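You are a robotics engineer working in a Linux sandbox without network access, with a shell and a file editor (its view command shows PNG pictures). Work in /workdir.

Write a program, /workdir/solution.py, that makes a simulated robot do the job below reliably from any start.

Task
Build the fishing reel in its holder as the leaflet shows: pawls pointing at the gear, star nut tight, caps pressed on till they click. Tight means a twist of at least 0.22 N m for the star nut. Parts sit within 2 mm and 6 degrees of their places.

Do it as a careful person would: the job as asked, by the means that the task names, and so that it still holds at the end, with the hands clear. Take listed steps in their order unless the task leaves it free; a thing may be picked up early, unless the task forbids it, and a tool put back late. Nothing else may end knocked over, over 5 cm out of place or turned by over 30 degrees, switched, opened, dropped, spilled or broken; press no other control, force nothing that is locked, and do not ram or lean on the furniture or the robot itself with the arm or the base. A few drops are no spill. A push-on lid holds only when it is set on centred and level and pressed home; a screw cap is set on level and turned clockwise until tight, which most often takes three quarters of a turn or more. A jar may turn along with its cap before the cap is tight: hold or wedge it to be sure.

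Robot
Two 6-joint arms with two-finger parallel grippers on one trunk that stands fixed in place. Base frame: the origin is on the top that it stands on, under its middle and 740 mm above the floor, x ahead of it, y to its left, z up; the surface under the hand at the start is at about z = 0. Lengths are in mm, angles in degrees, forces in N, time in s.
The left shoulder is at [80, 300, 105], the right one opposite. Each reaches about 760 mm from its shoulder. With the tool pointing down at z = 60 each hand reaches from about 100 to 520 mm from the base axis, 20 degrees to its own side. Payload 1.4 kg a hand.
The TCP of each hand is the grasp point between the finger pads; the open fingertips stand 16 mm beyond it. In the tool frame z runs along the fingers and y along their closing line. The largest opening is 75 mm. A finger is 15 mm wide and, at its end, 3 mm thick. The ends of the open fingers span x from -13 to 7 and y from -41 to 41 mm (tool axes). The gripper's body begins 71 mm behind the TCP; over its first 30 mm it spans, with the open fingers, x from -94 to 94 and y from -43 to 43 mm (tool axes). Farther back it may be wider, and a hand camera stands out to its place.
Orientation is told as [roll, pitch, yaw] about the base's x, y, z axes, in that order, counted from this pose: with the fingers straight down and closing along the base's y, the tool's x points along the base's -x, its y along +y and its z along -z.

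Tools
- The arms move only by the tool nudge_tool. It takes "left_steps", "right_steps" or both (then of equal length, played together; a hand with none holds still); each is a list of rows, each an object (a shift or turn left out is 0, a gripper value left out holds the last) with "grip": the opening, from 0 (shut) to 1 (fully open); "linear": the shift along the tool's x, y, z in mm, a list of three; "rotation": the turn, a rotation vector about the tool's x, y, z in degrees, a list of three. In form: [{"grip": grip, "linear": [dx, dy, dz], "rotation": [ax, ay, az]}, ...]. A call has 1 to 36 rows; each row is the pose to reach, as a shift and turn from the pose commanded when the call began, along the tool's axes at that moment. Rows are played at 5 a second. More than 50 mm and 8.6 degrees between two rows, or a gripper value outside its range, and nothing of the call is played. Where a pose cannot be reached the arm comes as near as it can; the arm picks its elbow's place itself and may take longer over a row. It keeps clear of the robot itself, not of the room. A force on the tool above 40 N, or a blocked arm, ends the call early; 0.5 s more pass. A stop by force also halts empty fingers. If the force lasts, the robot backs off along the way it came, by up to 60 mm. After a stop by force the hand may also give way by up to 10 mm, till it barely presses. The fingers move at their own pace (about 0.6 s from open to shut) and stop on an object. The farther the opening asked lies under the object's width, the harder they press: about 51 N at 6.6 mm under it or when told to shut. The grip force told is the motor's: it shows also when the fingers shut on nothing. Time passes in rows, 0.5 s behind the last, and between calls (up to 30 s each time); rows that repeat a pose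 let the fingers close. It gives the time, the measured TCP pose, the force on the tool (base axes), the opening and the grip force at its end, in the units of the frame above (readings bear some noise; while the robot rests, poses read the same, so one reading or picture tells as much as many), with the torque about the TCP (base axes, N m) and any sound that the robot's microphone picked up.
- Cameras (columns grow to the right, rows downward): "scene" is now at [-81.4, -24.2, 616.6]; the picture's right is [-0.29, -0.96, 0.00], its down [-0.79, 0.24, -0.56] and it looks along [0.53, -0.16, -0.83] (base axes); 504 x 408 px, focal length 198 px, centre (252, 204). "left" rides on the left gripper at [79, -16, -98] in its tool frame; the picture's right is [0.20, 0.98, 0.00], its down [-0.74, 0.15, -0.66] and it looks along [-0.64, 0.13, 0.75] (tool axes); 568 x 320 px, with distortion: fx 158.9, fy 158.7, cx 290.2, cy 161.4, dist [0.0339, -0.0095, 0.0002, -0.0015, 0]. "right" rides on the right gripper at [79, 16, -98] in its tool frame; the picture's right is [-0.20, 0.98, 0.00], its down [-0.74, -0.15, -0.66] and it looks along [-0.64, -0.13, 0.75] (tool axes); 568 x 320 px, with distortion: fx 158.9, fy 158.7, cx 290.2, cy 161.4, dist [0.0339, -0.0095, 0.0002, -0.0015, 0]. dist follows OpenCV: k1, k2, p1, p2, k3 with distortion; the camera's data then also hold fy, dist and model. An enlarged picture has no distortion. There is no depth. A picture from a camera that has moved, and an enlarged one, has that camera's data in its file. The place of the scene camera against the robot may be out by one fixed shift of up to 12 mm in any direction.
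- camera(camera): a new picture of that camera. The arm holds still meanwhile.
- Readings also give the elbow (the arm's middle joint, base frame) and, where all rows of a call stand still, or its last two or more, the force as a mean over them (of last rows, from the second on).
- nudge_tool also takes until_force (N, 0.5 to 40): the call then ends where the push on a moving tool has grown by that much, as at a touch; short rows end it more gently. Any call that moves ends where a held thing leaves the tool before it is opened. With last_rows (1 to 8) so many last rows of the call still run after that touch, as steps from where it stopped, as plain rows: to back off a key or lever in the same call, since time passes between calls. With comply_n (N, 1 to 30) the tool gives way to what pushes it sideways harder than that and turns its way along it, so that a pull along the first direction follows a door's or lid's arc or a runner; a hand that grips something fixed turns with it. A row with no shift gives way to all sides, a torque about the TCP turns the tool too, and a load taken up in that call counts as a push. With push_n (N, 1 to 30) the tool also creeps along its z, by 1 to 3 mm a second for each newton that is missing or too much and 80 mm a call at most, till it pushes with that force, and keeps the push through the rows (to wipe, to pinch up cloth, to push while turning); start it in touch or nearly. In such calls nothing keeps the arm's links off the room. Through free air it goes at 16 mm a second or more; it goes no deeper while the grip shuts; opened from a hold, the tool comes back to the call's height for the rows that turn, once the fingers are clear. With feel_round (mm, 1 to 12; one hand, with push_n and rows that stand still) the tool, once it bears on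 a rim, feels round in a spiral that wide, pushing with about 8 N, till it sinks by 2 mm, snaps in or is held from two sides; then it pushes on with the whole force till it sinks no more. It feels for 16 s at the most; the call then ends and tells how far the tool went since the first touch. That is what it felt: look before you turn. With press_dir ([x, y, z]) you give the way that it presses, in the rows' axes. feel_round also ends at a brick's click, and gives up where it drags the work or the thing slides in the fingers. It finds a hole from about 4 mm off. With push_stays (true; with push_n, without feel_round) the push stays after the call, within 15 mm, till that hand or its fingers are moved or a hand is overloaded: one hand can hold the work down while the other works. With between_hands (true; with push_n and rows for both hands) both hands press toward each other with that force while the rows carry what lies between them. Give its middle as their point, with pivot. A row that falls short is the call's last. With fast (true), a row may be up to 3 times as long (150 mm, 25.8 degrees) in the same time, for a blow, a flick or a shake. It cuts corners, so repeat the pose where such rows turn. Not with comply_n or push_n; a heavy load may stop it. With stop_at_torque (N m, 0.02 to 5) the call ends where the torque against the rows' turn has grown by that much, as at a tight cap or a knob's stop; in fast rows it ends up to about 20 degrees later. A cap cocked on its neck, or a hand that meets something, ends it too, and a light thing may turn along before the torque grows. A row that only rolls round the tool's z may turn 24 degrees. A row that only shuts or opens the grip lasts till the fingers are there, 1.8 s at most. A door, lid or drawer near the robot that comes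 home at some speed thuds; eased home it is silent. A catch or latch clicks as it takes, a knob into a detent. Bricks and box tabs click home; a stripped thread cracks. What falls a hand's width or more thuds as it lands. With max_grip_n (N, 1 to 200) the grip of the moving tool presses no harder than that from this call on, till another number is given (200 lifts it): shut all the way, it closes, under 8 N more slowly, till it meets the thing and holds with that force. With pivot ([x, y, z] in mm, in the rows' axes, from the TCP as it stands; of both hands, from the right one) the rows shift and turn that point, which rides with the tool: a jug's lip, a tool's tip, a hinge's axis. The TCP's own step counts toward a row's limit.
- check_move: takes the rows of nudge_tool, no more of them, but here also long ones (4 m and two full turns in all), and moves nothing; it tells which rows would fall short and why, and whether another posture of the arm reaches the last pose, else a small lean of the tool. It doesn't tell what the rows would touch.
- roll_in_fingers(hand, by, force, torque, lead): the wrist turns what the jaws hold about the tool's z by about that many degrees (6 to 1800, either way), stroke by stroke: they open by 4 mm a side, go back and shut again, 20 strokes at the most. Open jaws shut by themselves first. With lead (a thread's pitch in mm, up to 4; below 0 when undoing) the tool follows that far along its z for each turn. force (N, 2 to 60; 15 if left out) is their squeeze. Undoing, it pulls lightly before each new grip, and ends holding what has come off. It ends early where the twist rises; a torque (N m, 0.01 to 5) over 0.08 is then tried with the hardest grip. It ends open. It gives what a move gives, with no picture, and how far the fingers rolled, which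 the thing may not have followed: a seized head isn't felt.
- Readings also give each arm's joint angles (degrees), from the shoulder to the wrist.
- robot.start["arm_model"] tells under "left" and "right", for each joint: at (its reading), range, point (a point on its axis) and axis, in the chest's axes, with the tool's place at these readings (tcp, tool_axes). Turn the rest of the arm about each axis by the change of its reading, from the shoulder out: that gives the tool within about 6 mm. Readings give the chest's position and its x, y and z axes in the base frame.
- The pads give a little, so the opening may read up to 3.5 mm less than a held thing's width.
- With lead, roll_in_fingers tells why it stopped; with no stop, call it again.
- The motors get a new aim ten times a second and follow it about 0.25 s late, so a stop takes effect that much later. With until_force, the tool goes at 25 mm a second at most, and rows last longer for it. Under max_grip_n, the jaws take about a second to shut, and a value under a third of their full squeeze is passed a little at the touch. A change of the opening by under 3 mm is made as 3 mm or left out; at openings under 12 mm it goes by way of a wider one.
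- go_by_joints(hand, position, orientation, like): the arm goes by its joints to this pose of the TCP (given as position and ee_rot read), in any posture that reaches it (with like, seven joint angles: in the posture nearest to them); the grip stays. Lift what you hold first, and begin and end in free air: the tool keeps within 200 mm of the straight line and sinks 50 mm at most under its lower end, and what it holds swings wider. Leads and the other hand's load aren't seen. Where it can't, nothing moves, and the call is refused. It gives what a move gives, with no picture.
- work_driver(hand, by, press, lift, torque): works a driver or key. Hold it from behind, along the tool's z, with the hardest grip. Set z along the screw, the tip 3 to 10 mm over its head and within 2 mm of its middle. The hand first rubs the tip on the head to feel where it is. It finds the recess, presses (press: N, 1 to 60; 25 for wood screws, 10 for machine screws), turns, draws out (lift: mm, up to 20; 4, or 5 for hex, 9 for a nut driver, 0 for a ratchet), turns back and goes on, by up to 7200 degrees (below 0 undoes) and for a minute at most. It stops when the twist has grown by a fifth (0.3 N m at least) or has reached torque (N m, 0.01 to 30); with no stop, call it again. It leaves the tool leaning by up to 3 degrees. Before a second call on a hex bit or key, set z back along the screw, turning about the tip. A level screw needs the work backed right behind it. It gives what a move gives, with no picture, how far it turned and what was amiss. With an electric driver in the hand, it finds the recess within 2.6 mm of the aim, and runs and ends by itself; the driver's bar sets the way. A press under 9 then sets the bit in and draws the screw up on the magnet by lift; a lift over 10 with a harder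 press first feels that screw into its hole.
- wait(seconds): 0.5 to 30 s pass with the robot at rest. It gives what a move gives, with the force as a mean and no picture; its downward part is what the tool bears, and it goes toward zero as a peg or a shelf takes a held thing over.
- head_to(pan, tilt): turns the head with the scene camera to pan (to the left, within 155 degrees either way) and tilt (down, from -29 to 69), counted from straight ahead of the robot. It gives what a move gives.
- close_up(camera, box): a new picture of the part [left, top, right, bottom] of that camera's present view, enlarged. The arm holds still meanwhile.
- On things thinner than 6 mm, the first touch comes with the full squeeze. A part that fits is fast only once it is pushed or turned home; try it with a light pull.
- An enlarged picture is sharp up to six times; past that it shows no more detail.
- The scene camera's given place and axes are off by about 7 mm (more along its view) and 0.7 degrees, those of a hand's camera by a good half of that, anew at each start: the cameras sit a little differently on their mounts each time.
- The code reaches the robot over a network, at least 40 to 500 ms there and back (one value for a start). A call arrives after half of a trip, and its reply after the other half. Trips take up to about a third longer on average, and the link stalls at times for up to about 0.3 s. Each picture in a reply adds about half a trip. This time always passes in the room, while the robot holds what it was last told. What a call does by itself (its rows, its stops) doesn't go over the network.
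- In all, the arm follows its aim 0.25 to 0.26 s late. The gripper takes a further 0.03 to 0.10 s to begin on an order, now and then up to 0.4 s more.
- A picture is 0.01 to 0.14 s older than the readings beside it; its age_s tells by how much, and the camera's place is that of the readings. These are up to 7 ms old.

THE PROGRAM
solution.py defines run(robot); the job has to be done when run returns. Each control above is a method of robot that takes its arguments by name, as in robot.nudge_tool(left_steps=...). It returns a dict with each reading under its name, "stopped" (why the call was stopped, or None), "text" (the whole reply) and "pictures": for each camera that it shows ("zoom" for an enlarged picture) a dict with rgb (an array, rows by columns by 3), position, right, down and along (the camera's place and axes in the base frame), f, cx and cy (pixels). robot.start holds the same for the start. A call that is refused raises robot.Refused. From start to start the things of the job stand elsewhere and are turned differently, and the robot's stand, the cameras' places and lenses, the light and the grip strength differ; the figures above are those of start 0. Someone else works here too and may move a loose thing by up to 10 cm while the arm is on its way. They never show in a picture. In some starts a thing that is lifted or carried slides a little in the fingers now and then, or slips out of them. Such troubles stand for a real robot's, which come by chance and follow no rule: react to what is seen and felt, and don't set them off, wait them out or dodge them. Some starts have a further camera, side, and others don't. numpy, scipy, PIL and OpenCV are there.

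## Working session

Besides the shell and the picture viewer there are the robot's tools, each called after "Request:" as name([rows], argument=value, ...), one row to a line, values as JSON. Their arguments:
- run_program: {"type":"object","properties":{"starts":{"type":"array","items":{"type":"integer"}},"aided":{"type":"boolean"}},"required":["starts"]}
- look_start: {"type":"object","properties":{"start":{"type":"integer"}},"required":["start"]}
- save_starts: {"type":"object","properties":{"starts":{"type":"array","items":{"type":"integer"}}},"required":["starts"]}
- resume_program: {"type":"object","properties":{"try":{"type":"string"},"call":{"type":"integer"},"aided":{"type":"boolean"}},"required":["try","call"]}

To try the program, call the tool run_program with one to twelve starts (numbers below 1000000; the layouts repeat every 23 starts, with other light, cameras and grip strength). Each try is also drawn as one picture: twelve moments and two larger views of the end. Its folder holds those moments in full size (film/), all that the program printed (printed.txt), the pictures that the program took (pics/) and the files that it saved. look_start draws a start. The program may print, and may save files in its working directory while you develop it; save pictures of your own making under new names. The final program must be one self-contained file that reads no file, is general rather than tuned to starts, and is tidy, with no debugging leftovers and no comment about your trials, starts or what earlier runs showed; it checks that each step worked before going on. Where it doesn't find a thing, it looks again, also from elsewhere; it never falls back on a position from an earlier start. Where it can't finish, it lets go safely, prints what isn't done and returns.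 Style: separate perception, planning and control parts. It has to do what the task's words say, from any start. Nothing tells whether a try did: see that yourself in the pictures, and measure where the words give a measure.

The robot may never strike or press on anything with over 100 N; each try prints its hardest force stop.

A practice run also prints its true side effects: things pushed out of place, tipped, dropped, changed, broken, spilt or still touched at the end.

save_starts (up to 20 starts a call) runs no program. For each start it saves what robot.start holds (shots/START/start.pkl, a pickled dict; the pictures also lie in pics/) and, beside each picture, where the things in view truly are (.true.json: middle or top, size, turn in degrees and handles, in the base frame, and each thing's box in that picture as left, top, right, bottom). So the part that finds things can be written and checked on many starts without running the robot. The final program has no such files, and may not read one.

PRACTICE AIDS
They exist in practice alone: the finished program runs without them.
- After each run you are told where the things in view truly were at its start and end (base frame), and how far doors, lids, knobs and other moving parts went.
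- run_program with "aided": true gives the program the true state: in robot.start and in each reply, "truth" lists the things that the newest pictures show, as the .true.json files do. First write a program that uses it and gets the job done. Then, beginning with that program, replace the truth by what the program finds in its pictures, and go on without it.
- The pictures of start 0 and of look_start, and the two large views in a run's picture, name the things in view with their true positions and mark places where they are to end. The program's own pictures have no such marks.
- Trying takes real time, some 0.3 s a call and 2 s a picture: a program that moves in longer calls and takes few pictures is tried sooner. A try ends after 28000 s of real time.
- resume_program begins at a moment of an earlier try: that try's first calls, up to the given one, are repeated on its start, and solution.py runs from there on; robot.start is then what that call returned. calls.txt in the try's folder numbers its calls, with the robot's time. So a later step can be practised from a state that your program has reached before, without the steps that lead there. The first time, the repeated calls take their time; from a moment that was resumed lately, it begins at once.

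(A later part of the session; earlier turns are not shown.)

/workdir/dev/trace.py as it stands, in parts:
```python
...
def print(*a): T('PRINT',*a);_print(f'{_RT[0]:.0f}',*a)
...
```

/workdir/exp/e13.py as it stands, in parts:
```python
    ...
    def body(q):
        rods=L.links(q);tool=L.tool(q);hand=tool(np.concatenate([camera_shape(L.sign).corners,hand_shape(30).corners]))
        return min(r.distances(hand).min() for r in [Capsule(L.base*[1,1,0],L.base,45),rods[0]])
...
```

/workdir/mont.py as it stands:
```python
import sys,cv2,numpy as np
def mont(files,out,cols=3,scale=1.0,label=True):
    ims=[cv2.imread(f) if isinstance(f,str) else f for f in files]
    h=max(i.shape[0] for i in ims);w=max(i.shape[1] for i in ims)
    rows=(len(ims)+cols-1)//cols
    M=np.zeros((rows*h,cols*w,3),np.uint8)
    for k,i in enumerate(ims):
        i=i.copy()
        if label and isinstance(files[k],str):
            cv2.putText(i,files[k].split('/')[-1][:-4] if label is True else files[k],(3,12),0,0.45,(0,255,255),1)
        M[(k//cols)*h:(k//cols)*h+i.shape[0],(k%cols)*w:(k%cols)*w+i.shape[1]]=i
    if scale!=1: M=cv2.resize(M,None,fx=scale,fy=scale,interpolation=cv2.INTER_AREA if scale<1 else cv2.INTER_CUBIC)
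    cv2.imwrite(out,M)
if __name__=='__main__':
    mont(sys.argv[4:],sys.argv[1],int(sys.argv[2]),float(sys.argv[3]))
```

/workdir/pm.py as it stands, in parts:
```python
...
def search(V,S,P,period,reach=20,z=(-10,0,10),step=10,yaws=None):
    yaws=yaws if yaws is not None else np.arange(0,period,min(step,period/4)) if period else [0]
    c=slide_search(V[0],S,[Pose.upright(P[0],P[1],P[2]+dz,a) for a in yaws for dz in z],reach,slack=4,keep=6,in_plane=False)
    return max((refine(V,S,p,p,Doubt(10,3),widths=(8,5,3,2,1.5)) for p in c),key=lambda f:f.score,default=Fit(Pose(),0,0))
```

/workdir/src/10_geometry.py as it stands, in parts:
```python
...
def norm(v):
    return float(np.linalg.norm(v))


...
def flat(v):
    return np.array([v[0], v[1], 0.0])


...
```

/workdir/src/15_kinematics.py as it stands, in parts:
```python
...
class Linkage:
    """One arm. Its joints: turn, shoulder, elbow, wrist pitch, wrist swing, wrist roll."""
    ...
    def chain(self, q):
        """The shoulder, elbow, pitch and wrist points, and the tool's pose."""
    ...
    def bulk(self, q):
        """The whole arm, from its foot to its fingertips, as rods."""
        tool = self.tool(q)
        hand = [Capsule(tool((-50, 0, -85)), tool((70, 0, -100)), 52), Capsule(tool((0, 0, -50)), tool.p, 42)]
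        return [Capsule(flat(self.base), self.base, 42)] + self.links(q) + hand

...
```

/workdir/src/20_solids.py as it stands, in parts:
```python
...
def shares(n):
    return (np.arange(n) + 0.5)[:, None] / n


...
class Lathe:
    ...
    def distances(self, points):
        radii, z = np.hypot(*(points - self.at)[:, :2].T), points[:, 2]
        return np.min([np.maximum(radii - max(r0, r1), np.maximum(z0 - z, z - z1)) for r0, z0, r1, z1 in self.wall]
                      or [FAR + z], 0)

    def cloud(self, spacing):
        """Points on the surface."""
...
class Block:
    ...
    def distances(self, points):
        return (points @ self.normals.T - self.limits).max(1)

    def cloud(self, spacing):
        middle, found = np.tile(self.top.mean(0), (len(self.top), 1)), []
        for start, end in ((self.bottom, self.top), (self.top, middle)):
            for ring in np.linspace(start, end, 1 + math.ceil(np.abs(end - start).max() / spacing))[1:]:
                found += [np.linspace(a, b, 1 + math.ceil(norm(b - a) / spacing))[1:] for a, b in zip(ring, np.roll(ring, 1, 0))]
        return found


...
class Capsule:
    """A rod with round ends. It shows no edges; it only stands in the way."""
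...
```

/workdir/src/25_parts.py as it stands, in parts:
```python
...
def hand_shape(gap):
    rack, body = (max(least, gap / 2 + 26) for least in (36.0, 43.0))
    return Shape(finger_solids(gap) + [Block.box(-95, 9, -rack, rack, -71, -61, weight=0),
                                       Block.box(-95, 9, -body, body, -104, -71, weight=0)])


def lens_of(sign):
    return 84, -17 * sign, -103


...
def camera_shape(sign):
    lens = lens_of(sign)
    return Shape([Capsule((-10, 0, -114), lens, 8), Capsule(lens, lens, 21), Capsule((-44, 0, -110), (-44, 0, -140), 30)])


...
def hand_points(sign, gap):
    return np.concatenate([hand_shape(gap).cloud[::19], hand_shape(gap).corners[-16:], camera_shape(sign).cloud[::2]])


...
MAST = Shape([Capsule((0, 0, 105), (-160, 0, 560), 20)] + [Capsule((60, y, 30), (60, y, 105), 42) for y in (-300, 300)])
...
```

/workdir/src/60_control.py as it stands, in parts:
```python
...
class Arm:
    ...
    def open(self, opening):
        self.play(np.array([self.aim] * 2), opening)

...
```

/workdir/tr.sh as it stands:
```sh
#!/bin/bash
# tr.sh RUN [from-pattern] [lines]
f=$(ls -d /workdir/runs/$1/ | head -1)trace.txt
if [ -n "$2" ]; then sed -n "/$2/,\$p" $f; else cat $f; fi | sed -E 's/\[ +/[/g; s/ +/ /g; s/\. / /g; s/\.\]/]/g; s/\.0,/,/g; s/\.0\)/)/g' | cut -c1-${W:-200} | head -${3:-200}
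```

Request:
run_program(starts=[53,59], aided=true)

```text
start 53: the program ran to its end; ended at 204 s after 670 calls; force stops 0; side effects: none; picture: runs/033_start53/film.png
truly, at the start (base frame, mm): reel back plate middle [789.0, 315.0, 49.0], turned -47.0 degrees; check pawl middle [598.0, 294.0, 5.0], turned 11.0 degrees; ratchet gear middle [711.0, 413.0, 5.0], turned -67.0 degrees; ball bearing middle [469.0, 189.0, 4.0], turned 110.0 degrees; line spool middle [172.0, 192.0, 29.0], turned -115.0 degrees; ball bearing middle [534.0, 221.0, 4.0], turned -72.0 degrees; reel handle middle [325.0, 298.0, 13.0], turned 5.0 degrees; reel handle middle [316.0, -10.0, 13.0], turned 24.0 degrees; line guard middle [420.0, 260.0, 21.0], turned 2.0 degrees; star nut middle [220.0, -220.0, 6.0], turned -32.0 degrees; handle cap middle [613.0, 227.0, 7.0], turned -149.0 degrees; handle cap middle [514.0, 144.0, 7.0], turned -72.0 degrees; reel grease box middle [325.0, -396.0, 30.0], turned -137.0 degrees; washer rest middle [193.0, -16.0, 8.0], turned -148.0 degrees; leaflet middle [596.0, -64.0, 133.0], turned -131.0 degrees
truly, at the end (base frame, mm): reel back plate middle [789.0, 315.0, 49.0], turned -47.0 degrees; check pawl middle [598.0, 294.0, 5.0], turned 11.0 degrees; ratchet gear middle [711.0, 413.0, 5.0], turned -67.0 degrees; ball bearing middle [469.0, 189.0, 4.0], turned 110.0 degrees; line spool middle [172.0, 192.0, 29.0], turned -115.0 degrees; reel handle middle [325.0, 298.0, 13.0], turned 5.0 degrees; line guard middle [420.0, 260.0, 21.0], turned 2.0 degrees; handle cap middle [613.0, 227.0, 7.0], turned -149.0 degrees; handle cap middle [514.0, 144.0, 7.0], turned -72.0 degrees; leaflet middle [-171.0, -833.0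, 133.0], turned -135.0 degrees; lantern hood middle [-361.0, -544.0, 18.0], turned -135.0 degrees; reel grease box middle [325.0, -396.0, 30.0], turned -137.0 degrees
False 172.62874746322632 ["left hand would fall short: row 35, 36 (row 35: the arm would meet the robot's body; short by 6.0 mm and 0.0 degrees; no clear posture reaches the last pose from here)", 'every row is in reach', "left hand would fall short: row 17, 18, 19, 20, 21, 22, 23, 24, 25, 26, 27, 28, 29, 30, 31, 32, 33, 34, 35, 36 (row 17: the arm would meet the robot's body; short by 14.0 mm and 3.0 degrees; no clear posture reaches the last pose from here)"]

start 59: the program ran to its end; ended at 152 s after 670 calls; force stops 0; side effects: none; picture: runs/033_start59/film.png
truly, at the start (base frame, mm): reel back plate middle [480.0, 312.0, 49.0], turned 85.0 degrees; check pawl middle [375.0, 457.0, 5.0], turned -159.0 degrees; check pawl middle [559.0, 425.0, 5.0], turned 122.0 degrees; ratchet gear middle [562.0, 525.0, 5.0], turned 127.0 degrees; ball bearing middle [291.0, 416.0, 4.0], turned 134.0 degrees; line spool middle [234.0, 265.0, 29.0], turned 137.0 degrees; ball bearing middle [414.0, 491.0, 4.0], turned -98.0 degrees; cork washer middle [308.0, -49.0, 17.0], turned -155.0 degrees; pressure plate middle [295.0, 49.0, 4.0], turned -174.0 degrees; reel handle middle [365.0, -83.0, 13.0], turned -167.0 degrees; line guard middle [355.0, 524.0, 21.0], turned 110.0 degrees; handle cap middle [602.0, 114.0, 7.0], turned -92.0 degrees; handle cap middle [556.0, 131.0, 7.0], turned -97.0 degrees; reel grease box middle [325.0, -396.0, 30.0], turned -137.0 degrees; washer rest middle [308.0, -49.0, 8.0], turned -155.0 degrees; leaflet middle [601.0, -83.0, 133.0], turned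 -135.0 degrees
truly, at the end (base frame, mm): reel back plate middle [480.0, 312.0, 49.0], turned 85.0 degrees; check pawl middle [375.0, 457.0, 5.0], turned -159.0 degrees; check pawl middle [559.0, 425.0, 5.0], turned 122.0 degrees; ratchet gear middle [562.0, 525.0, 5.0], turned 127.0 degrees; ball bearing middle [291.0, 416.0, 4.0], turned 134.0 degrees; line spool middle [234.0, 265.0, 29.0], turned 137.0 degrees; ball bearing middle [414.0, 491.0, 4.0], turned -98.0 degrees; pressure plate middle [295.0, 49.0, 4.0], turned -174.0 degrees; line guard middle [355.0, 524.0, 21.0], turned 110.0 degrees; handle cap middle [602.0, 114.0, 7.0], turned -92.0 degrees; handle cap middle [556.0, 131.0, 7.0], turned -97.0 degrees; leaflet middle [-171.0, -833.0, 133.0], turned -135.0 degrees; reel grease box middle [325.0, -396.0, 30.0], turned -137.0 degrees; lantern hood middle [-361.0, -544.0, 18.0], turned -135.0 degrees
False 149.11354565620422 ['every row is in reach', "left hand would fall short: row 19, 20, 21, 22, 23, 24, 25 (row 19: the arm would meet the robot's body; short by 6.0 mm and 1.0 degrees; another posture of the arm reaches the last pose)", 'every row is in reach']
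```

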